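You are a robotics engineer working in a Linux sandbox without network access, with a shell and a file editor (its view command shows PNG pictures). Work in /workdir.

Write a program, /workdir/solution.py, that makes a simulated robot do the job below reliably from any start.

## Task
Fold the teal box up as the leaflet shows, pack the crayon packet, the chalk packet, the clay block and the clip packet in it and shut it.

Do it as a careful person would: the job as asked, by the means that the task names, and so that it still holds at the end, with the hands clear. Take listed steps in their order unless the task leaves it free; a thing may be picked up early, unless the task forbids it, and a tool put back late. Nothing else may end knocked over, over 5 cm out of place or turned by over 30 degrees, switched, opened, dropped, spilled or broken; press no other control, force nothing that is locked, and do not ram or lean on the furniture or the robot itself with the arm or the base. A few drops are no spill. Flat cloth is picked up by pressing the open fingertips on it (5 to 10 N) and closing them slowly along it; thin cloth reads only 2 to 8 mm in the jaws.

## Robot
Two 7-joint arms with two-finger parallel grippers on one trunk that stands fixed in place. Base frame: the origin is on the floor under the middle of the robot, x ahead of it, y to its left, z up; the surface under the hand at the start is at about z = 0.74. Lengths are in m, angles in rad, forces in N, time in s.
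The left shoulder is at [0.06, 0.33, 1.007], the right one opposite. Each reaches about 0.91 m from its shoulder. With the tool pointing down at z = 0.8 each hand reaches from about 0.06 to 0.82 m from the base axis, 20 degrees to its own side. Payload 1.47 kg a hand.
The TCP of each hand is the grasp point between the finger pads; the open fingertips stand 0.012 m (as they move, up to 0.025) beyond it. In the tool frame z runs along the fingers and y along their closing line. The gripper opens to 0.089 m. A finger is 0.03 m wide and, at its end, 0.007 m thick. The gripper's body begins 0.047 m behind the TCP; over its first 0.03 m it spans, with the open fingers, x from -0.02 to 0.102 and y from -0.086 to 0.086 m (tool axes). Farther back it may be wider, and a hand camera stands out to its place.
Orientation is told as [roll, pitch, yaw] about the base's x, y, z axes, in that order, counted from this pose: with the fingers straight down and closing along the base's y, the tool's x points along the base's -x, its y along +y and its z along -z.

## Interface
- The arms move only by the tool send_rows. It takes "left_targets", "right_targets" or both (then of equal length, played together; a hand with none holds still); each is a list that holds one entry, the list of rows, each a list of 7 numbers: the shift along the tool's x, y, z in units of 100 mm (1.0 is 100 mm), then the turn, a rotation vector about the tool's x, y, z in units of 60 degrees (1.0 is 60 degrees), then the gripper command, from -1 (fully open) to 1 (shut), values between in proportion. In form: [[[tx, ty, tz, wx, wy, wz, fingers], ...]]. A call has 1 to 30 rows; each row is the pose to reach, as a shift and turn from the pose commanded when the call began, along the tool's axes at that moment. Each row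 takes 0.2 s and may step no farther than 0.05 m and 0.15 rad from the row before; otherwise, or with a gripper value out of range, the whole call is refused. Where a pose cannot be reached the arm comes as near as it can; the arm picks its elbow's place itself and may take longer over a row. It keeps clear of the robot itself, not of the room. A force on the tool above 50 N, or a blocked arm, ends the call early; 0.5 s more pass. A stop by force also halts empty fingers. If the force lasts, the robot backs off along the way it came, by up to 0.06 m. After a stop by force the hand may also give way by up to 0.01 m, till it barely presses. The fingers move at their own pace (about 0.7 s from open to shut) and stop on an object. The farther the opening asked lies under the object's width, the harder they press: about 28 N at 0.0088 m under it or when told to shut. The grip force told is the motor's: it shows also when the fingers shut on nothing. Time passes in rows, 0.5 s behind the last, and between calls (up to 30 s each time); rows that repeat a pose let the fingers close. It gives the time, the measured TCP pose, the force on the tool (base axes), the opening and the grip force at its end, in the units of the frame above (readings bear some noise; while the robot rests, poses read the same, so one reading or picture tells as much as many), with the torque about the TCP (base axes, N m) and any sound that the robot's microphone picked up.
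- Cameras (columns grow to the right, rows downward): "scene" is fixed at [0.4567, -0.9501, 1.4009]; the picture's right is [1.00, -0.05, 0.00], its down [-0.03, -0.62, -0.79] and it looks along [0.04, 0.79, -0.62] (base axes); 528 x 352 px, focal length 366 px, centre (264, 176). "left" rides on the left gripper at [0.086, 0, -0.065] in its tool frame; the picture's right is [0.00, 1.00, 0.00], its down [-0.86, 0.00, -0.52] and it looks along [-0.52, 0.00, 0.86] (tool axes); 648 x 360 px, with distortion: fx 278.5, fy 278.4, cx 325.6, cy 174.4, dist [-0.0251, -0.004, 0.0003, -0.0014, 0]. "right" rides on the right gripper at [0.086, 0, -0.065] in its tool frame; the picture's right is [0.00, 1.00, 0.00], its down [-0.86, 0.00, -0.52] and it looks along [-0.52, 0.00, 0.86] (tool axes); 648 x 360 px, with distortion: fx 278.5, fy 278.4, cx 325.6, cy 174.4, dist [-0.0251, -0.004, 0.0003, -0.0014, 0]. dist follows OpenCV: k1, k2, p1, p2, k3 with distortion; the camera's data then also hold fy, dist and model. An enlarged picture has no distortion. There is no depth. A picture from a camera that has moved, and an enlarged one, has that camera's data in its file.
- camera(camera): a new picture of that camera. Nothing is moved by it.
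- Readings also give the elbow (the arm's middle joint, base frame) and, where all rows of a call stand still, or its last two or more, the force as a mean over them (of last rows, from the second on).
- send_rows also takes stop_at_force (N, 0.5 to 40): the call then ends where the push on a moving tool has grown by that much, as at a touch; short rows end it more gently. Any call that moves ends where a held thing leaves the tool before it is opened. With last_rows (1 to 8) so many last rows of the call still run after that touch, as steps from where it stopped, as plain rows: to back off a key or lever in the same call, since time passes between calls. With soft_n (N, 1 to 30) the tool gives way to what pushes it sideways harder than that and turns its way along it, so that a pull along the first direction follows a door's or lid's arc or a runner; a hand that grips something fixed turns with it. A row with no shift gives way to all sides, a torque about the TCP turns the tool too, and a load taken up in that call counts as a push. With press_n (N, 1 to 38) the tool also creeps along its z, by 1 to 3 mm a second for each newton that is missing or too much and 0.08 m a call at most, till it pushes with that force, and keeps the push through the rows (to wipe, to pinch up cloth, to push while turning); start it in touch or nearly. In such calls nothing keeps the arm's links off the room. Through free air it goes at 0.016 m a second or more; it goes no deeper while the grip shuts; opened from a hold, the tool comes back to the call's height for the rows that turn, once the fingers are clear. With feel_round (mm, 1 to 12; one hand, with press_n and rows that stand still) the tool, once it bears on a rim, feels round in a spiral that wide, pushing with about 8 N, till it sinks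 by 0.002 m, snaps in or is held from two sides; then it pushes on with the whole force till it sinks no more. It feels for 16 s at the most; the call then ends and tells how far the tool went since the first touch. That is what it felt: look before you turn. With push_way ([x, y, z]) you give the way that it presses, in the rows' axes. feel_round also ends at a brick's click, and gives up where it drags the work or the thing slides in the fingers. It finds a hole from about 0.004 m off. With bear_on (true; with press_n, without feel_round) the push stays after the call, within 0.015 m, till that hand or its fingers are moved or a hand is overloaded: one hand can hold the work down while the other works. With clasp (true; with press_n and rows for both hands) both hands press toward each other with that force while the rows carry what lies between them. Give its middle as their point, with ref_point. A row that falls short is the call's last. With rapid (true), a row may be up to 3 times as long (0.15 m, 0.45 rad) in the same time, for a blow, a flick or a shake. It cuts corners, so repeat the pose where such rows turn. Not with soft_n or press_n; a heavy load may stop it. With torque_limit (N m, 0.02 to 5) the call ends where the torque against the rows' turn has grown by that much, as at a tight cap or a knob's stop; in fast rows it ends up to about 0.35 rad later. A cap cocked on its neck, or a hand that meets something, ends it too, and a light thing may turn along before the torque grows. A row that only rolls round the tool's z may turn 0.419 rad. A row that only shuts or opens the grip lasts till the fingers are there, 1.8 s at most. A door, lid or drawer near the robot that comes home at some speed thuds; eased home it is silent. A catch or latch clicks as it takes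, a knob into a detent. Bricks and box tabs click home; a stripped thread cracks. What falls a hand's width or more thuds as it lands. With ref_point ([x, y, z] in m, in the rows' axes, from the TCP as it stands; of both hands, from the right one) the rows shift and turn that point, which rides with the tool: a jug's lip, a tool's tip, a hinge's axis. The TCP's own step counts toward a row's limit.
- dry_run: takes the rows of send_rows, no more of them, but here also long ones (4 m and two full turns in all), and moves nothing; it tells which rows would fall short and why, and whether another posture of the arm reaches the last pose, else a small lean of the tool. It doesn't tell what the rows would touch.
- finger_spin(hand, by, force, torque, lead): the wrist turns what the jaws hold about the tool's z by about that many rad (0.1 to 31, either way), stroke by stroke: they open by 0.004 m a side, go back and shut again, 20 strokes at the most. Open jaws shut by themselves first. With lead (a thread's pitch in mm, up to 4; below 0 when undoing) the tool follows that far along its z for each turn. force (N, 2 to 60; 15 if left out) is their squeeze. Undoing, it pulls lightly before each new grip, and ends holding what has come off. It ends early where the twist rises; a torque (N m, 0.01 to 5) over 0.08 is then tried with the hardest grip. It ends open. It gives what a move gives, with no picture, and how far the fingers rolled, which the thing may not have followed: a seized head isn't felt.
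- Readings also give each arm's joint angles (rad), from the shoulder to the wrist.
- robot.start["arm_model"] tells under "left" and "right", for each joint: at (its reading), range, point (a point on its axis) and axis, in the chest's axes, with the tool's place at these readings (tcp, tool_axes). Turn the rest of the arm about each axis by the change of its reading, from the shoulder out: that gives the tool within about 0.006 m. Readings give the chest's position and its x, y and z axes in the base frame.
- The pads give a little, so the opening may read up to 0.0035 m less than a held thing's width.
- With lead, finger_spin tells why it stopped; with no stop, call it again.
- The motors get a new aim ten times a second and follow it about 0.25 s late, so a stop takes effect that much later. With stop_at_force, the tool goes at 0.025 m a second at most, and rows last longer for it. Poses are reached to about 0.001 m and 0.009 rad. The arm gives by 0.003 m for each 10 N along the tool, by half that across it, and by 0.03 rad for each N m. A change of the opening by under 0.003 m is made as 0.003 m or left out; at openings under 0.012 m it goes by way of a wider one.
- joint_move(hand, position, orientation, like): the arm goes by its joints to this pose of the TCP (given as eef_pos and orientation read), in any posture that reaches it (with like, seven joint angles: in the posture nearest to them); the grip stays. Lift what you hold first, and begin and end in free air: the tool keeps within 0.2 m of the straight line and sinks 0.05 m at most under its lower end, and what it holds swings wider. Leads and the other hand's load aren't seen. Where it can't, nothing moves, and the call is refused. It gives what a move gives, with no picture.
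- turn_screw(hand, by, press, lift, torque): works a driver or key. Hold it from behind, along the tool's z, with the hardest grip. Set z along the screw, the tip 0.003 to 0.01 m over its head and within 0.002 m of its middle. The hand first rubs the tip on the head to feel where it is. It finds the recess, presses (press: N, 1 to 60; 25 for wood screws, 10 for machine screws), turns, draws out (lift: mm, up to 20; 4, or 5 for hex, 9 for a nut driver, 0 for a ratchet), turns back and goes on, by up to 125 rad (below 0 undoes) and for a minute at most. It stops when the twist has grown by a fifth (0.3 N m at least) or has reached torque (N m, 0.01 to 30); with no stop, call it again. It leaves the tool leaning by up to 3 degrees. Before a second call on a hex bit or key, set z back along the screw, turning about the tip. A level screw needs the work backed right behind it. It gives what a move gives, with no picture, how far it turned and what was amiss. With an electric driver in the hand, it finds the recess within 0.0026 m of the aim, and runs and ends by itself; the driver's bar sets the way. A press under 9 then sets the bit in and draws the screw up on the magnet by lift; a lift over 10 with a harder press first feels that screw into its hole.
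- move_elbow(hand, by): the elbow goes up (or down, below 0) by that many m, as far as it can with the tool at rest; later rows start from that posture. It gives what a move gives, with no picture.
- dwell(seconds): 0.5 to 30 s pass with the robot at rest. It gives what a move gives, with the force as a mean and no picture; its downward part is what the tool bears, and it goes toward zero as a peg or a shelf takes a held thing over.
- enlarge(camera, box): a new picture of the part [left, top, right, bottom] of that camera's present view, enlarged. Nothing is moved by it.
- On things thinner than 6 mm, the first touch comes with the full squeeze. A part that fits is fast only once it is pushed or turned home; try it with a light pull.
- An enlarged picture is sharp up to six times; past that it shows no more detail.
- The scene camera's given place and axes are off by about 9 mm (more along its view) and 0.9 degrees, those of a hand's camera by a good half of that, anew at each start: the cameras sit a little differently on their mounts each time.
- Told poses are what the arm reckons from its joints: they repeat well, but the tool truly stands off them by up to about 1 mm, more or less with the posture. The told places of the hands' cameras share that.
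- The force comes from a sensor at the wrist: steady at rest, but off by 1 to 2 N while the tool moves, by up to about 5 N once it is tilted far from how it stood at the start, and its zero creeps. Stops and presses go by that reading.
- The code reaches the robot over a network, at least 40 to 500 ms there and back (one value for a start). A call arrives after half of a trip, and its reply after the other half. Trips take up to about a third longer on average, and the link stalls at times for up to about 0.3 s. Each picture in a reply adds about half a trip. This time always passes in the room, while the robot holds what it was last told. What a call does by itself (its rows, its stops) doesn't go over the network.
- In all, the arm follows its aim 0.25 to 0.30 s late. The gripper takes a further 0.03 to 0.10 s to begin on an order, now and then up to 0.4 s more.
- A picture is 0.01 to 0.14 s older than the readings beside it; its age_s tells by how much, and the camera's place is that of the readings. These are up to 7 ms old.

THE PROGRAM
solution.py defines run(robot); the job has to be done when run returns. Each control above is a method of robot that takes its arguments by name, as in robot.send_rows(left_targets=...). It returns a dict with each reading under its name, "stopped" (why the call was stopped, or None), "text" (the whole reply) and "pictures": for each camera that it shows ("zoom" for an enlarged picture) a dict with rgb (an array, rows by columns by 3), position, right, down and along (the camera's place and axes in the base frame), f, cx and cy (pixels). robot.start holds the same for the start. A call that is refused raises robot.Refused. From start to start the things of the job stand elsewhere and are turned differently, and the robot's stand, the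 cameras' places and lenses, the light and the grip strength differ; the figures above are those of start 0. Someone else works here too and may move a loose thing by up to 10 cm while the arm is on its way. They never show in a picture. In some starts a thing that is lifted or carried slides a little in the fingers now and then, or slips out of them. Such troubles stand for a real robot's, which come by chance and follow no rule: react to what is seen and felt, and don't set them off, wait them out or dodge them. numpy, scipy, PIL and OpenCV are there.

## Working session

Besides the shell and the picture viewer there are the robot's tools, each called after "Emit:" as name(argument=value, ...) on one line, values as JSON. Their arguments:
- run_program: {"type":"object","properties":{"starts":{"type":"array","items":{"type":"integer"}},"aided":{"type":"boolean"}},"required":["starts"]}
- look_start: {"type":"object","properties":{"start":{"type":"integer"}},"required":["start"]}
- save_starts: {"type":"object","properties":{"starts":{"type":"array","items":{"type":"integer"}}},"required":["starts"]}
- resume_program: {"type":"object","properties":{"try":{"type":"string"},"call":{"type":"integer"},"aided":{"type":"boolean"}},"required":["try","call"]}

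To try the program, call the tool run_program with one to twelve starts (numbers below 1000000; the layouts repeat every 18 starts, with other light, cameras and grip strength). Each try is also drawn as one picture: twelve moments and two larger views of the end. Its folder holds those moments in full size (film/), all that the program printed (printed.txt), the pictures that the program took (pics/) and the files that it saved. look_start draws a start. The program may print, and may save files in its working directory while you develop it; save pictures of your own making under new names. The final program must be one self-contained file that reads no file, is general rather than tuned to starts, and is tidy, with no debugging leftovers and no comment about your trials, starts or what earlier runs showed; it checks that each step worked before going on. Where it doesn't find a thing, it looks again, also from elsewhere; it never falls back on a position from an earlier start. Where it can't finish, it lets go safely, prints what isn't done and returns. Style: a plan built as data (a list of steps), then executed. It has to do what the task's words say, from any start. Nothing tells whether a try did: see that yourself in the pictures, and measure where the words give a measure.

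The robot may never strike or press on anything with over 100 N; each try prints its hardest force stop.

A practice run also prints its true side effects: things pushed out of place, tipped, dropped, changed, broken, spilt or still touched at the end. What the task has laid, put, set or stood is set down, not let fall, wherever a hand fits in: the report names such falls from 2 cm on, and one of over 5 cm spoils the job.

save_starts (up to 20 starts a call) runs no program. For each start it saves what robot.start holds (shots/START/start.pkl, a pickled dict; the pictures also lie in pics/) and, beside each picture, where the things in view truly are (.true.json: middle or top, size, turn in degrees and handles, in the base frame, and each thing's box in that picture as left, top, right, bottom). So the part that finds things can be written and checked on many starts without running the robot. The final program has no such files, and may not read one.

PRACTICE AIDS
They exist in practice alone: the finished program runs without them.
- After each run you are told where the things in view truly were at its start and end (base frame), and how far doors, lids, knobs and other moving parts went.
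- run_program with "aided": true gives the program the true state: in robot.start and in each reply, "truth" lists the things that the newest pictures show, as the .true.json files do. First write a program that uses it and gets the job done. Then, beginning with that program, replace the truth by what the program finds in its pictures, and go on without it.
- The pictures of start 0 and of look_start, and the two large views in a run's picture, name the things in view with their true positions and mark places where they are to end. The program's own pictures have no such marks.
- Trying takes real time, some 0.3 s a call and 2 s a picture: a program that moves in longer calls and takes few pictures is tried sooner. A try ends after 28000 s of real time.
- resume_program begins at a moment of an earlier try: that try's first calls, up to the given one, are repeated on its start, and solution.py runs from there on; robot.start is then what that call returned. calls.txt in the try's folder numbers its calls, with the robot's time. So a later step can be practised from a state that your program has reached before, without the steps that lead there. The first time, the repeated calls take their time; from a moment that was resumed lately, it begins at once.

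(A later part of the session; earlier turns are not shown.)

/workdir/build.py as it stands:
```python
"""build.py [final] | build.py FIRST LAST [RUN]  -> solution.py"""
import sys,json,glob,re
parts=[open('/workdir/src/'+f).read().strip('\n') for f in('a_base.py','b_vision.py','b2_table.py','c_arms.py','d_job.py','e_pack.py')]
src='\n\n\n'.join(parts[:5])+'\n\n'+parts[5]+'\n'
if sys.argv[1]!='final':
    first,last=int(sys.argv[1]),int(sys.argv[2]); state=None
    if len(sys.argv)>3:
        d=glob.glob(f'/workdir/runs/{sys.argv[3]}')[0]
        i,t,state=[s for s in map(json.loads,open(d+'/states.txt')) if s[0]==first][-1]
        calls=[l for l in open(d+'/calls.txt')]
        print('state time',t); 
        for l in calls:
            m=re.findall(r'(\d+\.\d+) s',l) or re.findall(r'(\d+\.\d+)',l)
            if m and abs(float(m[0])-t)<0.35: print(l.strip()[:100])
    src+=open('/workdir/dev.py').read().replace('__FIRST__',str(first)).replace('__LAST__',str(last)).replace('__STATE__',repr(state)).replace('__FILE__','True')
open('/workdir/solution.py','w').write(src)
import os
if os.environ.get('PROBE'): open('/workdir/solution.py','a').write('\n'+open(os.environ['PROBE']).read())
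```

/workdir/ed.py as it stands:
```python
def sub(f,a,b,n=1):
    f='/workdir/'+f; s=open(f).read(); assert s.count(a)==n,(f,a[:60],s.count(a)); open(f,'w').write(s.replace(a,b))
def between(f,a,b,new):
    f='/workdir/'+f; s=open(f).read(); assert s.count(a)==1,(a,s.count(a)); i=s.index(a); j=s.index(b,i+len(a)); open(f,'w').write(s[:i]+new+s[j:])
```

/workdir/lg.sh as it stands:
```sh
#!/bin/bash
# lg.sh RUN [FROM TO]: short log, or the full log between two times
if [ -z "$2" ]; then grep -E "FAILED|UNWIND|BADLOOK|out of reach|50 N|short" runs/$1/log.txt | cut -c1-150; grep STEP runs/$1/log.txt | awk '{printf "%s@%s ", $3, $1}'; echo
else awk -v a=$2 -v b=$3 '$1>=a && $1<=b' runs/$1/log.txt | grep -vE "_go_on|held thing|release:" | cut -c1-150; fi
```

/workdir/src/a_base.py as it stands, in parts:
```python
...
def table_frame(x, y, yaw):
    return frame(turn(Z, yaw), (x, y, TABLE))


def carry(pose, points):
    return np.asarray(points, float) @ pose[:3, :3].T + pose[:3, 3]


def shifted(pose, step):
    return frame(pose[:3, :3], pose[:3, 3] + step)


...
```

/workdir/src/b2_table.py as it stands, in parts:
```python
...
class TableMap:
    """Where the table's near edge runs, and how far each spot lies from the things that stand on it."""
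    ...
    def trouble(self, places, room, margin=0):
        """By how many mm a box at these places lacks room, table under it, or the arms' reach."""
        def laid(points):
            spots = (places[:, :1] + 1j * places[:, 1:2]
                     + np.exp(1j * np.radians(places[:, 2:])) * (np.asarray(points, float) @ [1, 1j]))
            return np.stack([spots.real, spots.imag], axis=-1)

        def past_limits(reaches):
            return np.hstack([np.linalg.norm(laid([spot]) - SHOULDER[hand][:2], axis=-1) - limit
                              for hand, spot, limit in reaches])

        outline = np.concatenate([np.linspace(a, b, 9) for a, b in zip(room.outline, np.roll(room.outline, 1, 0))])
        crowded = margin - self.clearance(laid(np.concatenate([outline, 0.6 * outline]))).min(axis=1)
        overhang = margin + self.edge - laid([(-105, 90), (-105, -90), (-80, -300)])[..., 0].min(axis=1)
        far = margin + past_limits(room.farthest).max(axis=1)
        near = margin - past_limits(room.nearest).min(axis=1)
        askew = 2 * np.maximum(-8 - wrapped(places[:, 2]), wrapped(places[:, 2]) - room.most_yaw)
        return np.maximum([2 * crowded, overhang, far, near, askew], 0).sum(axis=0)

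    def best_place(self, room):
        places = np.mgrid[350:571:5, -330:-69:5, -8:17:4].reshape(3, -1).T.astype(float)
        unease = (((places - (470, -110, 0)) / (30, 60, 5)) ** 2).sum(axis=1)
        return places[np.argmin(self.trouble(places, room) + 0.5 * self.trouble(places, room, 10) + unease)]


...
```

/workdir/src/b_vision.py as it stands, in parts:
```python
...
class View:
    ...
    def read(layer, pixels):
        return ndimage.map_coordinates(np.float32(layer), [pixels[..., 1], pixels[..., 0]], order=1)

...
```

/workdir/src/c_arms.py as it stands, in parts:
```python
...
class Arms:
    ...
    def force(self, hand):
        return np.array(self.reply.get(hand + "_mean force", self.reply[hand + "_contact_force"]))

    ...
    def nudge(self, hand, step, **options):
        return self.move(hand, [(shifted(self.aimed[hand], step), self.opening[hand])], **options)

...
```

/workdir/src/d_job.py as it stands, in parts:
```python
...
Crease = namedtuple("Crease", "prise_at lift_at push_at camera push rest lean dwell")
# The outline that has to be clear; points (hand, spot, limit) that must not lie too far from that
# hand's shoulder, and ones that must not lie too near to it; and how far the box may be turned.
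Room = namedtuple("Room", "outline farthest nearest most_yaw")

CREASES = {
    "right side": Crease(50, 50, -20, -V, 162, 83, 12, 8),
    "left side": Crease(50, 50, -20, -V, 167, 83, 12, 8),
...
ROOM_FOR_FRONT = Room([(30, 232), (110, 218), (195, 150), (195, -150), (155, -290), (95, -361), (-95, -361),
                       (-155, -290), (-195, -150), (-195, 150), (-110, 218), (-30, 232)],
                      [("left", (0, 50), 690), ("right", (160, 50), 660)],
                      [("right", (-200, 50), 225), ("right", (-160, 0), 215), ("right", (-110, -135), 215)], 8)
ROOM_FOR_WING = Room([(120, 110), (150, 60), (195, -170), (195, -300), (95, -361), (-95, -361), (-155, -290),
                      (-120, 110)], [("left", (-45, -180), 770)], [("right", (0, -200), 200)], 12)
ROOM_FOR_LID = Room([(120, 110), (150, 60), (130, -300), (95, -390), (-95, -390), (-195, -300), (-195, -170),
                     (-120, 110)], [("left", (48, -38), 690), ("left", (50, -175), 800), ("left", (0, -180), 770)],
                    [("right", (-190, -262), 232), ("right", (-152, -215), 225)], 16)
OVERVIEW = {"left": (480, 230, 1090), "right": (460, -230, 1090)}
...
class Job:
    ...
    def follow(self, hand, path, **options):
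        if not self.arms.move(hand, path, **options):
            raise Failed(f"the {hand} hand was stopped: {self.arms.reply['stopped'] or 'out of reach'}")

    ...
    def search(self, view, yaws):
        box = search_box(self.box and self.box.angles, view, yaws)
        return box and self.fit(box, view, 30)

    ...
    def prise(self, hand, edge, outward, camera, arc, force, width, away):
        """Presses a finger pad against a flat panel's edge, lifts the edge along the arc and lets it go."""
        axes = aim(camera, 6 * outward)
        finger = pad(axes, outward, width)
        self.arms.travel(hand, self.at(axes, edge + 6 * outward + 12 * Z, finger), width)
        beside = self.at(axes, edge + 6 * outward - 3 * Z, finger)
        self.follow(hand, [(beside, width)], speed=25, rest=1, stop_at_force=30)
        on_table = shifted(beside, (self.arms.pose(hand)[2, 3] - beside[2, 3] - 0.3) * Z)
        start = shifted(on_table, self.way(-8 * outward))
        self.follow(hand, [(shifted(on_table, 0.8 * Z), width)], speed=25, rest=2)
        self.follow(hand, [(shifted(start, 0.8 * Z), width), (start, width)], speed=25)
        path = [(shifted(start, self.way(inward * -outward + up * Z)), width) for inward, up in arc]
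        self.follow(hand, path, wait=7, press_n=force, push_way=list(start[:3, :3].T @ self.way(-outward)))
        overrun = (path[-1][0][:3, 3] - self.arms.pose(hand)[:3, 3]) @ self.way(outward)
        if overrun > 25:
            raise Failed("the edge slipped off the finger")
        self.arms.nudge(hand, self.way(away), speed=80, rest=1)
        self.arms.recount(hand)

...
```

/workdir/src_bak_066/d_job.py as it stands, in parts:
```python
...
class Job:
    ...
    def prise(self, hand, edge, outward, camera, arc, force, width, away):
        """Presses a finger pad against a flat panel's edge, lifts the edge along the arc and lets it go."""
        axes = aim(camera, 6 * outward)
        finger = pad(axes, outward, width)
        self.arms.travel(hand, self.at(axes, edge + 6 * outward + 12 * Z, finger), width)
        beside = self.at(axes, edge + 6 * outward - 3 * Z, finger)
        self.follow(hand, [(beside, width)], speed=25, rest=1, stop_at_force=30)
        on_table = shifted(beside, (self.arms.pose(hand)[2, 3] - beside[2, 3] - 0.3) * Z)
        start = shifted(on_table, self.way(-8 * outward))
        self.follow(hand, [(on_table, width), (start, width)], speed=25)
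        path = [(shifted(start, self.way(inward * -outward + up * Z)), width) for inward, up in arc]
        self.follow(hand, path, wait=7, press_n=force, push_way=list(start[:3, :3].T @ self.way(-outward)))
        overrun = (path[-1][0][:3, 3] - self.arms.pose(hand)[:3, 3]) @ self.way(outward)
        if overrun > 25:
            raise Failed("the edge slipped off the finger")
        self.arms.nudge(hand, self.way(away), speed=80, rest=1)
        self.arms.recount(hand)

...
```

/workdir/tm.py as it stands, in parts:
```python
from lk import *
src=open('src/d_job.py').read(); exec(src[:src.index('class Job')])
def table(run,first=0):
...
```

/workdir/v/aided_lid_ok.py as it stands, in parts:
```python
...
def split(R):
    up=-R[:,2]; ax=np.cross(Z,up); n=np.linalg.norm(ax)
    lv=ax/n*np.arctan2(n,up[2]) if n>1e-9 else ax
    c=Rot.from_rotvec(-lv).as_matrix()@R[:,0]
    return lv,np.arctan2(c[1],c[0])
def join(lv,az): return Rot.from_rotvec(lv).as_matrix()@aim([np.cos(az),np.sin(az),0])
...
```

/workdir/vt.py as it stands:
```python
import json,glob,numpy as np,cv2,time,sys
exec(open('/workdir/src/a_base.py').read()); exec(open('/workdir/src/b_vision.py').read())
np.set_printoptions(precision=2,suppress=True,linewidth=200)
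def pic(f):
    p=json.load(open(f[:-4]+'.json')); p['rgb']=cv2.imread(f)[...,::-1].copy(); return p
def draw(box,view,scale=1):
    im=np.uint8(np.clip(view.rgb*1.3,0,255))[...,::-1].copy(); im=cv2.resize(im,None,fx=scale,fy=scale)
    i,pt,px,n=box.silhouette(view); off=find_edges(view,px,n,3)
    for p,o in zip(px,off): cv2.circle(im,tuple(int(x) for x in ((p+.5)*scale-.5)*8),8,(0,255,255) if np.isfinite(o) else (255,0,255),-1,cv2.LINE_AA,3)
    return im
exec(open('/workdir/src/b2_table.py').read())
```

```bash
cd /workdir && ./lg.sh 067_start44 80 270; grep -E "^ *(1[0-9][0-9]) " runs/067_start44/joints.txt | head -30 | cut -c1-150
```

```text
  83 STEP 2 fold the right side up #0
  88  LOOK #1 367.8 -161.1 4.8 | -1.2 0.9 -0.2 | e0.37 n192 m0 
  91    hold:923 l 54.5 36.5 14.1 w29.6 F 0 0 0   
  93    hold:930 l 54.3 36.9 9.2 w30.1 F -1 1 12 off8  
  94    hold:933 l 53.9 36.9 8.9 w31.2 F -2 2 29 off20  
  94  LOOK #2 368.0 -161.2 4.7 | -1.0 0.8 -0.3 | e0.39 n168 m0 
 100    prise:1013 r -140.3 50.2 2.3 w44.8 F -5 -4 14 off3  
 102    prise:1016 r -140.4 50.2 2.5 w44.8 F -5 1 3   
 104    prise:1017 r -130.5 51.3 3.5 w44.5 F -2 2 4   
 108    prise:1019 r -114.2 48.0 35.9 w45.6 F -10 -1 2   rs37
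 109    prise:1023 r -137.6 49.3 26.9 w43.5 F 0 0 0 off5  rs13
 110    crease:1063 r -144.5 50.5 7.6 w29.6 F 1 0 0   
 114    crease:1069 r -51.8 -18.8 22.5 w31.7 F -10 -2 17 off5  rbe-18 rs144 rfe-18
 126    crease:1071 r -101.1 24.6 86.2 w29.6 F 1 -0 -0   rbe-13 rs87 rfe-13
 130  LOOK #3 377.9 -164.7 7.8 | -1.1 1.3 -0.2 | e0.41 n187 m0 rbe-13/-13
 130 STEP 3 fold the left side up #21
 133    _play:642 l 47.5 39.2 78.3 w29.6 F -0 0 0   
 136  LOOK #4 375.6 -163.7 8.1 | -0.4 1.3 0.1 | e0.40 n195 m0 
 140    hold:923 l -44.7 36.8 14.3 w29.6 F 0 0 0   
 141    hold:930 l -44.7 36.9 9.2 w30.1 F -0 2 13 off9  
 143    hold:933 l -44.7 36.9 9.0 w31.2 F -2 3 28 off19  
 143  LOOK #5 375.6 -164.0 8.1 | -0.4 1.0 0.1 | e0.41 n179 m0 
 148    prise:1013 r 139.9 49.9 2.3 w44.0 F 0 -1 5 off3  
 150    prise:1016 r 138.7 50.7 3.3 w43.5 F -0 0 1   
 151    prise:1017 r 131.4 50.1 4.9 w44.0 F 1 -0 4 off3  
 155    prise:1019 r 46.3 49.2 36.6 w41.9 F 8 -2 -4   
 155 FAILED 3 Failed('the edge slipped off the finger')
 158    let_go:1414 r 48.4 49.0 36.8 w46.4 F 6 -1 -2   
 159    let_go:1415 r 43.3 50.4 98.6 w48.0 F -0 0 1 off4  
 162    _play:642 l -46.9 41.1 73.3 w29.6 F -2 6 -6 off7  
 164    let_go:1417 l -30.8 136.6 97.5 w29.6 F -0 -0 0   
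 173  LOOK #7 375.7 -164.0 8.2 | -0.3 0.0 0.2 | e0.34 n269 m0 rfe-13/-13
 180  LOOK #8 375.7 -163.5 8.0 | -0.3 0.5 0.0 | e0.39 n213 m0 ls-1/0
 189    drag:984 l 1.2 170.9 8.2 w59.5 F -0 0 0   
 189    drag:984 r -0.5 -319.7 7.5 w60.0 F 0 0 0   
 190    drag:986 l 1.1 168.9 1.9 w60.5 F -1 -1 6 off4  
 190    drag:986 r 0.1 -319.5 2.8 w61.6 F -3 3 13 off4  
 193    slide:970 l 29.1 171.3 1.5 w60.5 F -3 -0 6 off3  
 193    slide:970 r -49.4 -312.5 2.4 w61.1 F 5 1 9 off7  
 195    _play:642 l -0.1 170.0 69.6 w59.5 F -0 0 -0   
 195    _play:642 r -0.1 -320.2 70.6 w60.0 F 0 0 1   
 195    drag:988 l -0.1 170.0 69.6 w59.5 F -0 0 -0   
 195    drag:988 r -0.1 -320.2 70.6 w60.0 F 0 0 1   
 200  LOOK #9 379.0 -159.3 1.7 | -1.0 0.7 -0.3 | e0.41 n215 m0 
 209    drag:984 l -0.5 170.2 8.2 w59.5 F -0 0 0   
 209    drag:984 r -0.3 -320.1 8.4 w60.0 F 0 0 0   
 210    drag:986 l -0.4 167.4 1.6 w60.8 F -2 -1 7 off4  
 210    drag:986 r 0.0 -320.4 2.7 w62.1 F -4 2 16 off4  
 212    slide:970 l 1.3 166.6 1.4 w60.5 F -1 -1 6 off4  
 212    slide:970 r -14.6 -320.9 2.3 w61.1 F 5 2 10 off7  
 214    _play:642 l -0.4 170.0 69.8 w59.5 F -0 0 0   
 214    _play:642 r 0.1 -319.9 69.7 w60.0 F -0 0 0   
 214    drag:988 l -0.4 170.0 69.8 w59.5 F -0 0 0   
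 214    drag:988 r 0.1 -319.9 69.7 w60.0 F -0 0 0   
 218  LOOK #10 376.5 -159.7 0.4 | -0.5 1.3 0.4 | e0.39 n213 m0 
 218 STEP 3 fold the left side up #68
 224  LOOK #11 376.8 -159.8 0.4 | -0.2 1.2 0.4 | e0.39 n204 m0 
 228    hold:923 l -45.7 36.8 13.4 w29.6 F -0 0 1   
 230    hold:930 l -45.7 36.6 9.2 w30.1 F -1 0 15 off8  
 231    hold:933 l -45.8 36.5 8.8 w31.2 F -3 3 30 off16  
 231  LOOK #12 376.8 -159.9 0.4 | -1.2 1.1 0.4 | e0.40 n188 m0 
 238    prise:1013 r 140.1 49.4 2.0 w44.5 F 0 -1 5 off3  
 240    prise:1016 r 138.1 49.3 2.9 w44.0 F -0 0 2   
 241    prise:1017 r 132.2 48.7 2.8 w44.8 F 4 -0 1   
 245    prise:1019 r 115.2 48.5 40.8 w45.6 F 8 0 3   ls45
 246    prise:1023 r 137.6 49.2 27.1 w44.0 F -0 -0 1 off6  ls18
 248    crease:1063 r 144.3 50.7 8.0 w30.4 F -0 0 1   
 251    crease:1069 r 58.9 -18.6 24.0 w32.3 F 8 -1 14 off13  lfe-15 lbe-15 ls143
 263    crease:1071 r 101.0 23.4 86.1 w30.4 F -0 -0 1   lfe-13 lbe-13 ls87
 268  LOOK #13 373.7 -162.8 -1.4 | -1.3 1.2 -0.4 | e0.40 n188 m0 lbe-13/-13
 128 2 bypass:1052 r 18 -73 -10 180 -10 74 103 | tcp 220 -303 870 | elb -190 -421 1141 | cam -85 
 130 2 settle:692 r 22 -27 -21 151 -11 55 94 | tcp 381 -330 911 | elb -16 -381 1290 | cam -85 
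 134 3 settle:692 r 23 -23 -23 147 -11 54 90 | tcp 401 -334 910 | elb 5 -375 1296 | cam -82 
 136 3 settle:692 l 33 13 26 135 24 12 -47 | tcp 326 -123 839 | elb 141 249 1282 | cam -82 
 145 3 bypass:1052 r 27 12 -21 119 6 49 85 | tcp 552 -270 870 | elb 168 -296 1282 | cam -82 
 147 3 prise:1011 r 39 27 -13 114 11 46 101 | tcp 509 -95 778 | elb 207 -226 1244 | cam -82 
 168 3 overview:797 l -16 -36 27 137 14 45 4 | tcp 480 230 1092 | elb -61 271 1272 | cam -0 
 173 3 overview:797 r 46 -38 -21 138 -33 53 40 | tcp 459 -230 1090 | elb -25 -446 1268 | cam -0 
 178 3 settle:692 r 29 -24 -28 148 -14 55 93 | tcp 399 -332 910 | elb 3 -389 1293 | cam -82 
 180 3 settle:692 l -11 0 50 126 21 40 33 | tcp 431 -20 940 | elb 102 297 1300 | cam 8 
 183 3 settle:692 r 24 -2 -47 144 -3 38 61 | tcp 420 -481 830 | elb 97 -356 1301 | cam -82 
 186 3 settle:692 l -2 9 50 134 -11 40 65 | tcp 353 6 832 | elb 142 293 1291 | cam 8 
 198 3 settle:692 l -14 8 52 121 14 43 28 | tcp 449 -25 939 | elb 138 306 1293 | cam -0 
```

```bash
cd /workdir && cat > pst.py <<'EOF'
import glob,re,sys
n=0;bad=0
for d in sorted(glob.glob('runs/0[4-9]*')+glob.glob('runs/1*')):
    if d<'runs/'+sys.argv[1]: continue
    try: L=open(d+'/log.txt').read().split('\n')
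    except: continue
    i=0
    while i<len(L):
        if 'prise:' in L[i]:
            j=i
            while j<len(L) and ('prise:' in L[j] or '>>' in L[j] or '_play' in L[j] or '_after' in L[j]): j+=1
            blk=[l for l in L[i:j] if 'prise:' in l]
            ok=any(re.search(r' (rs|ls|lw|rw|f|wt)([1-9]\d|[89])\b',l) for l in blk)
            n+=1
            if not ok or len(sys.argv)>2:
                bad+=not ok; print(d, 'OK' if ok else 'BAD'); print('\n'.join(x[:100] for x in blk))
            i=j
        else: i+=1
print(n,bad)
EOF
python3 pst.py 050
```

```text
runs/066_start44 BAD
 101    prise:1011 r -139.7 49.8 2.5 w44.8 F -5 -4 13 off3  
 103    prise:1014 r -138.5 50.1 2.0 w47.7 F -19 2 11 off7  
 107    prise:1016 r -74.5 49.9 37.0 w43.5 F 0 0 -0   
runs/066_start44 BAD
 153    prise:1011 r -140.9 50.6 2.1 w44.5 F -3 -3 11 off4  
 155    prise:1014 r -138.7 50.8 1.9 w47.7 F -18 4 10 off8  
 159    prise:1016 r -79.8 50.3 36.7 w44.0 F 1 0 0   
runs/066_start44 BAD
 212    prise:1011 r -139.8 49.8 2.3 w45.1 F -4 -5 13 off3  
 214    prise:1014 r -138.7 50.1 1.9 w47.7 F -20 1 13 off8  
 218    prise:1016 r -85.9 49.8 37.7 w43.5 F 0 0 0   
runs/066_start44 BAD
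 263    prise:1011 r -140.6 50.6 2.5 w44.8 F -3 -4 11 off4  
 264    prise:1014 r -131.8 50.0 2.9 w44.0 F -0 -0 2   
 270    prise:1016 r -74.3 50.7 37.6 w43.5 F 0 0 0   
runs/066_start44 BAD
 342    prise:1011 r -139.5 50.1 2.1 w45.1 F -3 -4 13   
 343    prise:1014 r -131.0 50.6 2.9 w44.8 F -3 -0 5   
 348    prise:1016 r -100.4 50.0 37.4 w44.5 F -0 0 0   rs3
 349    prise:1020 r -128.5 50.1 27.5 w44.5 F 0 -0 0   
runs/067_start44 BAD
 148    prise:1013 r 139.9 49.9 2.3 w44.0 F 0 -1 5 off3  
 150    prise:1016 r 138.7 50.7 3.3 w43.5 F -0 0 1   
 151    prise:1017 r 131.4 50.1 4.9 w44.0 F 1 -0 4 off3  
 155    prise:1019 r 46.3 49.2 36.6 w41.9 F 8 -2 -4   
142 6
```

```bash
cd /workdir && cat > /tmp/e1.py <<'EOF'
from ed import *
sub('src/d_job.py', '''        self.follow(hand, [(shifted(on_table, 0.8 * Z), width)], speed=25, rest=2)
        self.follow(hand, [(shifted(start, 0.8 * Z), width), (start, width)], speed=25)
''', '''        self.follow(hand, [(on_table, width), (start, width)], speed=25)
        for _ in range(3):
            # A fingertip that has jammed on the table comes free when it is eased up.
            if self.arms.force(hand)[2] > 7:
                self.arms.nudge(hand, Z, rest=2)
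''')
EOF
PYTHONPATH=. python3 /tmp/e1.py && python3 build.py 2 4 066_start44
```

```text
state time 83.3
41 83.3 s send_rows
42 83.4 s camera
```

Emit:
resume_program(try="066_start44", call=41, aided=true)

```text
start 44: the program ran to its end; ended at 333 s after 120 calls; force stops 1, the hardest at 50 N; side effects: art box is still touched; picture: runs/068_start44/film.png
truly, at the start (base frame, m): teal box middle [0.392, -0.173, 0.741], turned -172.0 degrees; crayon packet middle [0.466, 0.224, 0.757], turned 129.0 degrees; teal box inside top [0.392, -0.174, 0.743], turned -172.0 degrees; chalk packet middle [0.41, 0.295, 0.759], turned 129.0 degrees; clay block middle [0.364, 0.143, 0.758], turned 129.0 degrees; clip packet middle [0.308, 0.213, 0.758], turned 129.0 degrees; order board middle [0.387, 0.219, 0.744], turned 129.0 degrees; teal box left side middle [0.519, -0.155, 0.741], turned to 0.0 degrees (shut 90.0, open 0.0); teal box front wall middle [0.376, -0.06, 0.741], turned to -0.0 degrees (shut 90.0, open 0.0); teal box back wall middle [0.408, -0.285, 0.741], turned to -0.0 degrees (shut 90.0, open 0.0); teal box left front ear middle [0.503, -0.043, 0.741], turned to -0.0 degrees (shut 90.0, open 0.0); teal box wall top middle [0.372, -0.031, 0.741], turned to -0.0 degrees (shut 90.0, open 0.0); teal box left back ear middle [0.534, -0.266, 0.741], turned to 0.0 degrees (shut 90.0, open 0.0); box leaflet middle [0.671, -0.289, 0.873], turned -89.0 degrees; teal box inner wall middle [0.368, -0.002, 0.741], turned to -0.0 degrees (shut 90.0, open 0.0); teal box right side middle [0.265, -0.19, 0.741], turned to 0.0 degrees (shut 90.0, open 0.0)
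truly, at the end (base frame, m): teal box middle [0.374, -0.168, 0.741], turned -173.0 degrees; crayon packet middle [0.466, 0.224, 0.757], turned 129.0 degrees; teal box inside top [0.375, -0.169, 0.743], turned -173.0 degrees; chalk packet middle [0.41, 0.295, 0.759], turned 129.0 degrees; clay block middle [0.364, 0.143, 0.758], turned 129.0 degrees; clip packet middle [0.308, 0.213, 0.758], turned 129.0 degrees; teal box right side middle [0.272, -0.18, 0.768], turned to 87.0 degrees (shut 90.0, open 0.0); teal box front wall middle [0.361, -0.055, 0.742], turned to 0.0 degrees (shut 90.0, open 0.0); teal box right front ear middle [0.252, -0.07, 0.768], turned to -13.7 degrees (shut 90.0, open 0.0); teal box wall top middle [0.357, -0.026, 0.742], turned to 0.1 degrees (shut 90.0, open 0.0); teal box inner wall middle [0.353, 0.004, 0.742], turned to -0.0 degrees (shut 90.0, open 0.0); teal box left side middle [0.477, -0.155, 0.768], turned to 86.8 degrees (shut 90.0, open 0.0); teal box left front ear middle [0.469, -0.043, 0.768], turned to -12.7 degrees (shut 90.0, open 0.0); teal box back wall middle [0.388, -0.28, 0.741], turned to 0.0 degrees (shut 90.0, open 0.0); teal box right back ear middle [0.279, -0.292, 0.768], turned to -13.7 degrees (shut 90.0, open 0.0); teal box lid middle [0.402, -0.387, 0.742], turned to -0.0 degrees (shut 90.0, open 0.0)
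truly, parts that move: teal box left side turns from 90 (shut) to 0 (open) degrees: 0 at the start, 0 to 146.8 on the way, 86.8 at the end; teal box front wall turns from 90 (shut) to 0 (open) degrees: -0 at the start, -0 to 0.1 on the way, 0 at the end; teal box back wall turns from 90 (shut) to 0 (open) degrees: -0 at the start, -0 to 0.1 on the way, 0 at the end; teal box left front ear turns from 90 (shut) to 0 (open) degrees: -0 at the start, -27.9 to -0 on the way, -12.7 at the end; teal box wall top turns from 90 (shut) to 0 (open) degrees: -0 at the start, -0 to 0.2 on the way, 0.1 at the end; teal box left back ear turns from 90 (shut) to 0 (open) degrees: 0 at the start, -27.9 to 0.2 on the way, -12.7 at the end; teal box inner wall turns from 90 (shut) to 0 (open) degrees: -0 at the start, -0 to -0 on the way, -0 at the end; teal box right side turns from 90 (shut) to 0 (open) degrees: 0 at the start, 0 to 147.4 on the way, 87 at the end
Could not fold the right side up: the edge slipped off the finger
Could not fold the right side up: the edge slipped off the finger
Could not fold the right side up: the right hand was stopped: stopped in row 4 (right hand): the force on the tool passed its limit at 50 N (the readings are from after the stop); the commanded pose is now the measured one
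The box is folded, packed and shut.
```

```bash
cd /workdir && ./lg.sh 068_start44 94 270 | grep -E "prise|FAIL|crease|LOOK"
```

```text
  94  LOOK #2 367.9 -161.2 4.7 | -1.1 0.8 -0.3 | e0.39 n165 m0 
 100    prise:1013 r -140.4 49.6 2.3 w44.8 F -5 -5 14 off3  
 102    prise:1016 r -138.8 50.1 2.0 w47.7 F -21 3 11 off8  
 103    prise:1020 r -138.8 50.1 2.0 w47.7 F -20 3 11 off8  
 104    prise:1020 r -138.9 49.9 2.2 w47.7 F -20 5 4 off8  
 109    prise:1022 r -84.9 50.0 37.6 w43.5 F 0 -0 0   
 109 FAILED 2 Failed('the edge slipped off the finger')
 126  LOOK #4 367.7 -161.3 4.9 | -1.3 0.7 -0.1 | e0.32 n251 m0 
 135  LOOK #5 367.8 -160.7 4.8 | -1.2 1.3 -0.2 | e0.41 n193 m0 
 140  LOOK #6 367.8 -160.8 4.8 | -1.2 1.2 -0.2 | e0.41 n188 m0 
 148  LOOK #7 367.8 -161.0 4.7 | -1.2 1.0 -0.3 | e0.41 n169 m0 
 154    prise:1013 r -140.7 50.2 2.1 w44.8 F -3 -4 10 off3  
 156    prise:1016 r -138.6 50.5 1.9 w47.7 F -19 2 11 off8  
 157    prise:1020 r -138.7 50.4 1.9 w47.2 F -19 4 7 off8  
 158    prise:1020 r -130.8 51.2 5.1 w43.5 F -3 2 3   
 163    prise:1022 r -47.0 50.6 37.8 w43.5 F 0 0 0   
 163 FAILED 2 Failed('the edge slipped off the finger')
 179  LOOK #9 367.8 -160.6 4.9 | -1.2 0.4 -0.1 | e0.32 n242 m0 
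 195  LOOK #10 367.5 -160.0 4.8 | -1.5 1.0 -0.2 | e0.40 n193 m0 
 200  LOOK #11 367.6 -160.1 4.8 | -1.4 0.9 -0.2 | e0.39 n190 m0 
 208  LOOK #12 368.0 -160.4 4.8 | -1.0 0.6 -0.2 | e0.39 n168 m0 
 215    prise:1013 r -138.7 49.3 2.7 w44.0 F 0 -0 2  STOP 
 215 FAILED 2 Failed('the right hand was stopped: stopped in row 4 (right hand): the force on the tool passed its limit at 50 N (the readings are from
 233  LOOK #14 367.7 -160.7 4.9 | -1.3 0.3 -0.1 | e0.32 n245 m0 
 240  LOOK #15 367.4 -160.1 4.8 | -1.6 0.9 -0.2 | e0.39 n193 m0 
 245  LOOK #16 367.3 -160.5 4.8 | -1.7 0.5 -0.2 | e0.39 n189 m0 
 253  LOOK #17 367.7 -161.0 4.8 | -1.3 1.0 -0.2 | e0.39 n165 m0 
 259    prise:1013 r -140.3 50.3 2.2 w44.5 F -3 -4 11 off3  
 261    prise:1016 r -131.2 50.3 2.9 w44.5 F -1 1 2   
 265    prise:1022 r -113.7 47.7 36.2 w46.1 F -9 -1 2   rs38
 266    prise:1026 r -137.4 49.7 27.7 w44.0 F 0 0 0 off5  rs14
 268    crease:1066 r -143.6 50.9 7.2 w30.1 F 0 0 0   
```

```bash
cd /workdir && for d in runs/066_start*; do python3 - $d <<'EOF'
import sys,json
S=[json.loads(l) for l in open(sys.argv[1]+'/states.txt')]
print(sys.argv[1], [ (s[0], round(s[2]['table'][1]), [round(x) for x in s[2]['place']]) for s in S if s[0] in (2,11,13)])
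EOF
done; ls runs/068_start44/film | head -20
```

```text
runs/066_start36 [(2, 300, [478, -207, 7]), (11, 300, [470, -109, 0]), (13, 300, [490, -110, 0])]
runs/066_start37 [(2, 300, [479, -232, 4]), (11, 300, [470, -114, 0]), (13, 300, [490, -115, 0])]
runs/066_start39 [(2, 300, [466, -202, 355]), (11, 300, [470, -108, 360]), (13, 300, [490, -109, 360])]
runs/066_start41 [(2, 300, [487, -155, 9]), (11, 300, [469, -110, 0]), (13, 300, [489, -111, 0])]
runs/066_start44 [(2, 200, [368, -161, 5]), (11, 200, [395, -108, -8]), (13, 200, [380, -169, 12])]
runs/066_start45 [(2, 348, [514, -71, -2]), (11, 348, [470, -111, 0]), (13, 348, [489, -111, 0])]
runs/066_start46 [(2, 300, [472, -110, 3]), (11, 300, [481, -115, 6]), (13, 300, [480, -115, 6])]
runs/066_start48 [(2, 348, [475, -174, 0]), (11, 348, [471, -111, 0]), (13, 348, [490, -110, 0])]
00_81s.png
01_93s.png
02_105s.png
03_127s.png
04_145s.png
05_163s.png
06_184s.png
07_206s.png
08_233s.png
09_280s.png
10_313s.png
11_333s.png
```

```bash
cd /workdir && cat tm.py | head -50; cat lk.py | head -40
```

```text
from lk import *
src=open('src/d_job.py').read(); exec(src[:src.index('class Job')])
def table(run,first=0):
    SS=[json.loads(l) for l in open(f'runs/{run}/states.txt')]; S=SS[0][2]
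    fs=sorted((f for f in glob.glob(f'runs/{run}/pics/*.png') if '/000_' not in f),key=lambda f:int(f.split('/')[-1].split('_')[0]))[first:first+2]
    views=[]
    for f in fs:
        h='left' if 'left' in f else 'right'; m=Mount(); m.on_hand=np.array(S['mounts'][h][:6]); m.in_room=np.array(S['mounts'][h][6:]); views.append(View(pic(f),m))
    box=Box(S['place'])
    if first:
        l=load(run,first+2)[0]; box=Box(l['truth'],l['angles'])
    t0=time.time(); t=TableMap(views,box); return t
def show(t,name):
    im=np.full((230,360,3),200,np.uint8); im[:int((t.edge-100)/4)]=60; im[t.things]=(0,0,200); im=cv2.resize(im,None,fx=2,fy=2,interpolation=0)
    P=lambda p:np.int32(((np.array(p)[...,:2]-t.CORNER)/2)[...,::-1]); print(name,t.edge,end=' ')
    for room,c in ((ROOM_FOR_FRONT,(0,120,0)),(ROOM_FOR_WING,(200,0,0)),(ROOM_FOR_LID,(200,0,200))):
        g=t.best_place(room); print(g,t.trouble(g[None],room).round(),end='  ')
        cv2.polylines(im,[P(carry(table_frame(*g),[(*p,0) for p in room.outline]))],True,c)
    print(); im=im[:400,60:660][::-1,::-1].copy(); cv2.putText(im,name,(5,20),0,0.7,(0,0,0)); return cv2.resize(im,None,fx=.55,fy=.55,interpolation=cv2.INTER_AREA)
if __name__=='__main__':
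    ims=[show(table(*[(r+':0').split(':')[0],int((r+':0').split(':')[1])]),r[4:]) for r in sys.argv[1:]]
    while len(ims)%3: ims.append(ims[0]*0)
    cv2.imwrite('v/m.png',np.vstack([np.hstack(ims[i:i+3]) for i in range(0,len(ims),3)]))
"""lk.py RUN N [N..]: draws looks with the mismatch"""
from vt import *
import re
def load(run,n):
    L=[json.loads(l) for l in open(f'runs/{run}/looks.txt')]; l=[x for x in L if x['n']==n][0]
    f=sorted((f for f in glob.glob(f'runs/{run}/pics/*.png') if '/000_' not in f),key=lambda f:int(f.split('/')[-1].split('_')[0]))[n-1]
    assert np.linalg.norm(1000*np.array(json.load(open(f[:-4]+'.json'))['position'])-l['at'])<2,f
    m=Mount(); m.on_hand=np.array(l['mount'][:6]); m.in_room=np.array(l['mount'][6:])
    return l,View(pic(f),m)
if __name__=='__main__':
    ims=[]
    for a in sys.argv[1:]:
        run,n=a.split(':'); l,v=load(run,int(n))
        ang={**l['angles'],**{k:x for k,x in l['now'].items() if k in l['doubt']}}
        b=fit_box(Box(l['truth'] or l['place'],ang),[v],l['doubt'],(8,4,3)); im=draw(b,v)
        px,sh=v.grid(4); cov=b.covers(v,px)
        for p in px[cov&v.wood[px[:,1],px[:,0]]]: im[p[1],p[0]]=(0,0,255)
        for p in px[~cov&v.teal[px[:,1],px[:,0]]]: im[p[1],p[0]]=(255,255,255)
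        print(a,b.place,b.error,b.count,mismatch(b,v)); ims.append(im)
    if len(ims)%2: ims.append(ims[0]*0)
    cv2.imwrite('v/m.png',np.vstack([np.hstack(ims[i:i+2]) for i in range(0,len(ims),2)]))
```

View /workdir/runs/068_start44/film/02_105s.png

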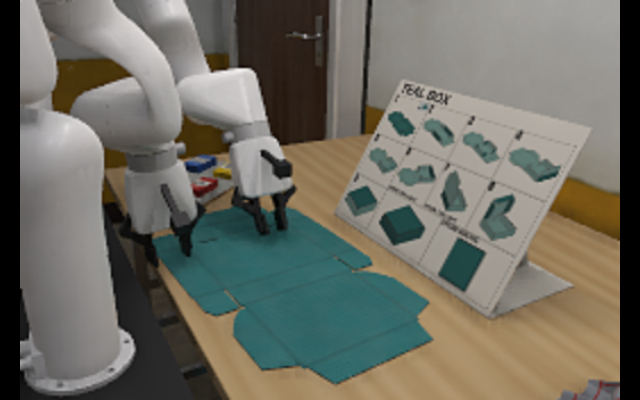

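```bash
cd /workdir && cat > /tmp/e1.py <<'EOF'
from ed import *
sub('src/d_job.py', '''        for _ in range(3):
            # A fingertip that has jammed on the table comes free when it is eased up.
            if self.arms.force(hand)[2] > 7:
                self.arms.nudge(hand, Z, rest=2)
''', '')
between('src/d_job.py', '# The outline that has to be clear;', '\nCREASES = {',
'''# The outline that has to be clear; points (hand, spot, limit) that must not lie too far from that
# hand's shoulder, and ones that must not lie too near to it; how far the box may be turned; and
# where a fingertip feels for the table, so that it must not come down on the table's edge.
Room = namedtuple("Room", "outline farthest nearest most_yaw footing")
''')
sub('src/d_job.py', '''                      [("right", (-200, 50), 225), ("right", (-160, 0), 215), ("right", (-110, -135), 215)], 8)''',
'''                      [("right", (-200, 50), 225), ("right", (-160, 0), 215), ("right", (-110, -135), 215)],
                      8, (-160, 50))''')
sub('src/d_job.py', '''[("right", (0, -200), 200)], 12)''', '''[("right", (0, -200), 200)], 12, (154, -215))''')
sub('src/d_job.py', '''("right", (-152, -215), 225)], 16)''', '''("right", (-152, -215), 225)], 16, (-154, -215))''')
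sub('src/b2_table.py', '''        return np.maximum([2 * crowded, overhang, far, near, askew], 0).sum(axis=0)''',
'''        brink = 12 + margin / 2 - np.abs(laid([room.footing])[:, 0, 0] - self.edge)
        return np.maximum([2 * crowded, overhang, far, near, askew, 3 * brink], 0).sum(axis=0)''')
EOF
PYTHONPATH=. python3 /tmp/e1.py; grep -n '"right wing"\|"left wing"' src/b_vision.py; cat > bp.py <<'EOF'
from lk import *
import base64,zlib
src=open('src/d_job.py').read(); exec(src[:src.index('class Job')])
def unpack(s):
    a = np.unpackbits(np.frombuffer(zlib.decompress(base64.b64decode(s[0])), np.uint8)).astype(bool).reshape(230, 360)
    t = TableMap.__new__(TableMap); t.things = a; t.edge = s[1]; t.to_things = 4 * (ndimage.distance_transform_edt(~a) - ndimage.distance_transform_edt(a)); return t
best={}
for d in sorted(glob.glob('runs/*')):
    try: S=json.loads(open(d+'/states.txt').readline())
    except: continue
    if S[0]==1 and isinstance(S[2].get('table'),list): best[int(d.split('start')[1])%18]=(d,S[2])
for k in sorted(best):
    d,S=best[k]; t=unpack(S['table']); print(k,d[5:],'edge',t.edge,'at',np.round(S['place']),end=' ')
    for room in (ROOM_FOR_FRONT,ROOM_FOR_WING,ROOM_FOR_LID):
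        g=t.best_place(room); print(g.astype(int),t.trouble(g[None],room).round(),'f%d'%(carry(table_frame(*g),(*room.footing,0))[0]-t.edge),end='  ')
    print()
EOF
python3 bp.py
```

```text
0 066_start36 edge 300.0 at [ 462. -215.   23.] [ 440 -205    0] [0.] f-20  [ 470 -110    0] [0.] f324  [ 490 -110    0] [0.] f36  
1 066_start37 edge 300.0 at [ 495. -275.   28.] [ 480 -230    0] [0.] f20  [ 470 -120    0] [0.] f324  [ 490 -115    0] [0.] f36  
2 058_start38 edge 348.0 at [ 564. -100.  345.] [ 470 -110    0] [0.] f-38  [ 470 -110    0] [0.] f276  [ 485 -120    0] [0.] f-17  
3 066_start39 edge 300.0 at [ 458. -298.  328.] [ 480 -200    0] [0.] f20  [ 470 -110    0] [0.] f324  [ 490 -110    0] [0.] f36  
4 058_start40 edge 300.0 at [ 454. -166.   15.] [ 480 -140    0] [0.] f20  [ 470 -110    0] [0.] f324  [ 490 -110    0] [0.] f36  
5 066_start41 edge 300.0 at [ 490. -139.   28.] [ 480 -165    0] [0.] f20  [ 470 -110    0] [0.] f324  [ 490 -110    0] [0.] f36  
6 058_start42 edge 348.0 at [ 523. -117.  351.] [ 470 -110    0] [0.] f-38  [ 470 -110    0] [0.] f276  [ 485 -120    0] [0.] f-17  
7 058_start43 edge 300.0 at [ 506. -209.    3.] [ 480 -240    0] [0.] f20  [ 470 -120    0] [0.] f324  [ 470 -120    4] [0.] f31  
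8 066_start44 edge 200.0 at [ 392. -171.    8.] [ 375 -160    0] [7.] f15  [ 395 -110   -8] [0.] f317  [ 380 -170   12] [0.] f74  
9 066_start45 edge 348.0 at [514. -69.  -2.] [ 470 -110    0] [0.] f-38  [ 470 -110    0] [0.] f276  [ 485 -120    0] [0.] f-17  
10 066_start46 edge 300.0 at [ 450. -152.   19.] [ 475 -120   -4] [0.] f18  [ 470 -110    0] [0.] f324  [ 490 -110    0] [0.] f36  
11 051_start29 edge 252.0 at [ 490. -275.   -0.] [ 445 -290   -8] [2.] f41  [ 435 -175    0] [0.] f337  [ 430 -175    4] [14.] f39  
12 066_start48 edge 348.0 at [ 533. -157.   -3.] [ 465 -175    0] [0.] f-43  [ 470 -110    0] [0.] f276  [ 485 -120    0] [0.] f-17  
13 051_start31 edge 348.0 at [ 571. -252.   11.] [ 465 -255    0] [0.] f-43  [ 470 -140    0] [0.] f276  [ 480 -135    0] [0.] f-22  
14 051_start32 edge 300.0 at [499. -66. 340.] [ 480 -110    0] [0.] f20  [ 470 -110    0] [0.] f324  [ 490 -110    0] [0.] f36  
```

```bash
cd /workdir && sed -i 's/12, (154, -215))/12, (148, -215))/; s/16, (-154, -215))/16, (-148, -215))/' src/d_job.py && python3 bp.py | cut -c1-170 && python3 build.py 0 21
```

```text
0 066_start36 edge 300.0 at [ 462. -215.   23.] [ 440 -205    0] [0.] f-20  [ 470 -110    0] [0.] f318  [ 490 -110    0] [0.] f42  
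1 066_start37 edge 300.0 at [ 495. -275.   28.] [ 480 -230    0] [0.] f20  [ 470 -120    0] [0.] f318  [ 490 -115    0] [0.] f42  
2 058_start38 edge 348.0 at [ 564. -100.  345.] [ 470 -110    0] [0.] f-38  [ 470 -110    0] [0.] f270  [ 500 -100    4] [0.] f19  
3 066_start39 edge 300.0 at [ 458. -298.  328.] [ 480 -200    0] [0.] f20  [ 470 -110    0] [0.] f318  [ 490 -110    0] [0.] f42  
4 058_start40 edge 300.0 at [ 454. -166.   15.] [ 480 -140    0] [0.] f20  [ 470 -110    0] [0.] f318  [ 490 -110    0] [0.] f42  
5 066_start41 edge 300.0 at [ 490. -139.   28.] [ 480 -165    0] [0.] f20  [ 470 -110    0] [0.] f318  [ 490 -110    0] [0.] f42  
6 058_start42 edge 348.0 at [ 523. -117.  351.] [ 470 -110    0] [0.] f-38  [ 470 -110    0] [0.] f270  [ 500 -100    4] [0.] f19  
7 058_start43 edge 300.0 at [ 506. -209.    3.] [ 480 -240    0] [0.] f20  [ 470 -120    0] [0.] f318  [ 470 -120    4] [0.] f37  
8 066_start44 edge 200.0 at [ 392. -171.    8.] [ 375 -160    0] [7.] f15  [ 395 -110   -8] [0.] f311  [ 380 -170   12] [0.] f79  
9 066_start45 edge 348.0 at [514. -69.  -2.] [ 470 -110    0] [0.] f-38  [ 470 -110    0] [0.] f270  [ 500 -100    4] [0.] f19  
10 066_start46 edge 300.0 at [ 450. -152.   19.] [ 475 -120   -4] [0.] f18  [ 470 -110    0] [0.] f318  [ 490 -110    0] [0.] f42  
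11 051_start29 edge 252.0 at [ 490. -275.   -0.] [ 445 -290   -8] [2.] f41  [ 435 -175    0] [0.] f331  [ 430 -175    4] [14.] f45  
12 066_start48 edge 348.0 at [ 533. -157.   -3.] [ 465 -175    0] [0.] f-43  [ 470 -110    0] [0.] f270  [ 500 -100    4] [0.] f19  
13 051_start31 edge 348.0 at [ 571. -252.   11.] [ 465 -255    0] [0.] f-43  [ 470 -140    0] [0.] f270  [ 475 -135    0] [0.] f-21  
14 051_start32 edge 300.0 at [499. -66. 340.] [ 480 -110    0] [0.] f20  [ 470 -110    0] [0.] f318  [ 490 -110    0] [0.] f42  
```

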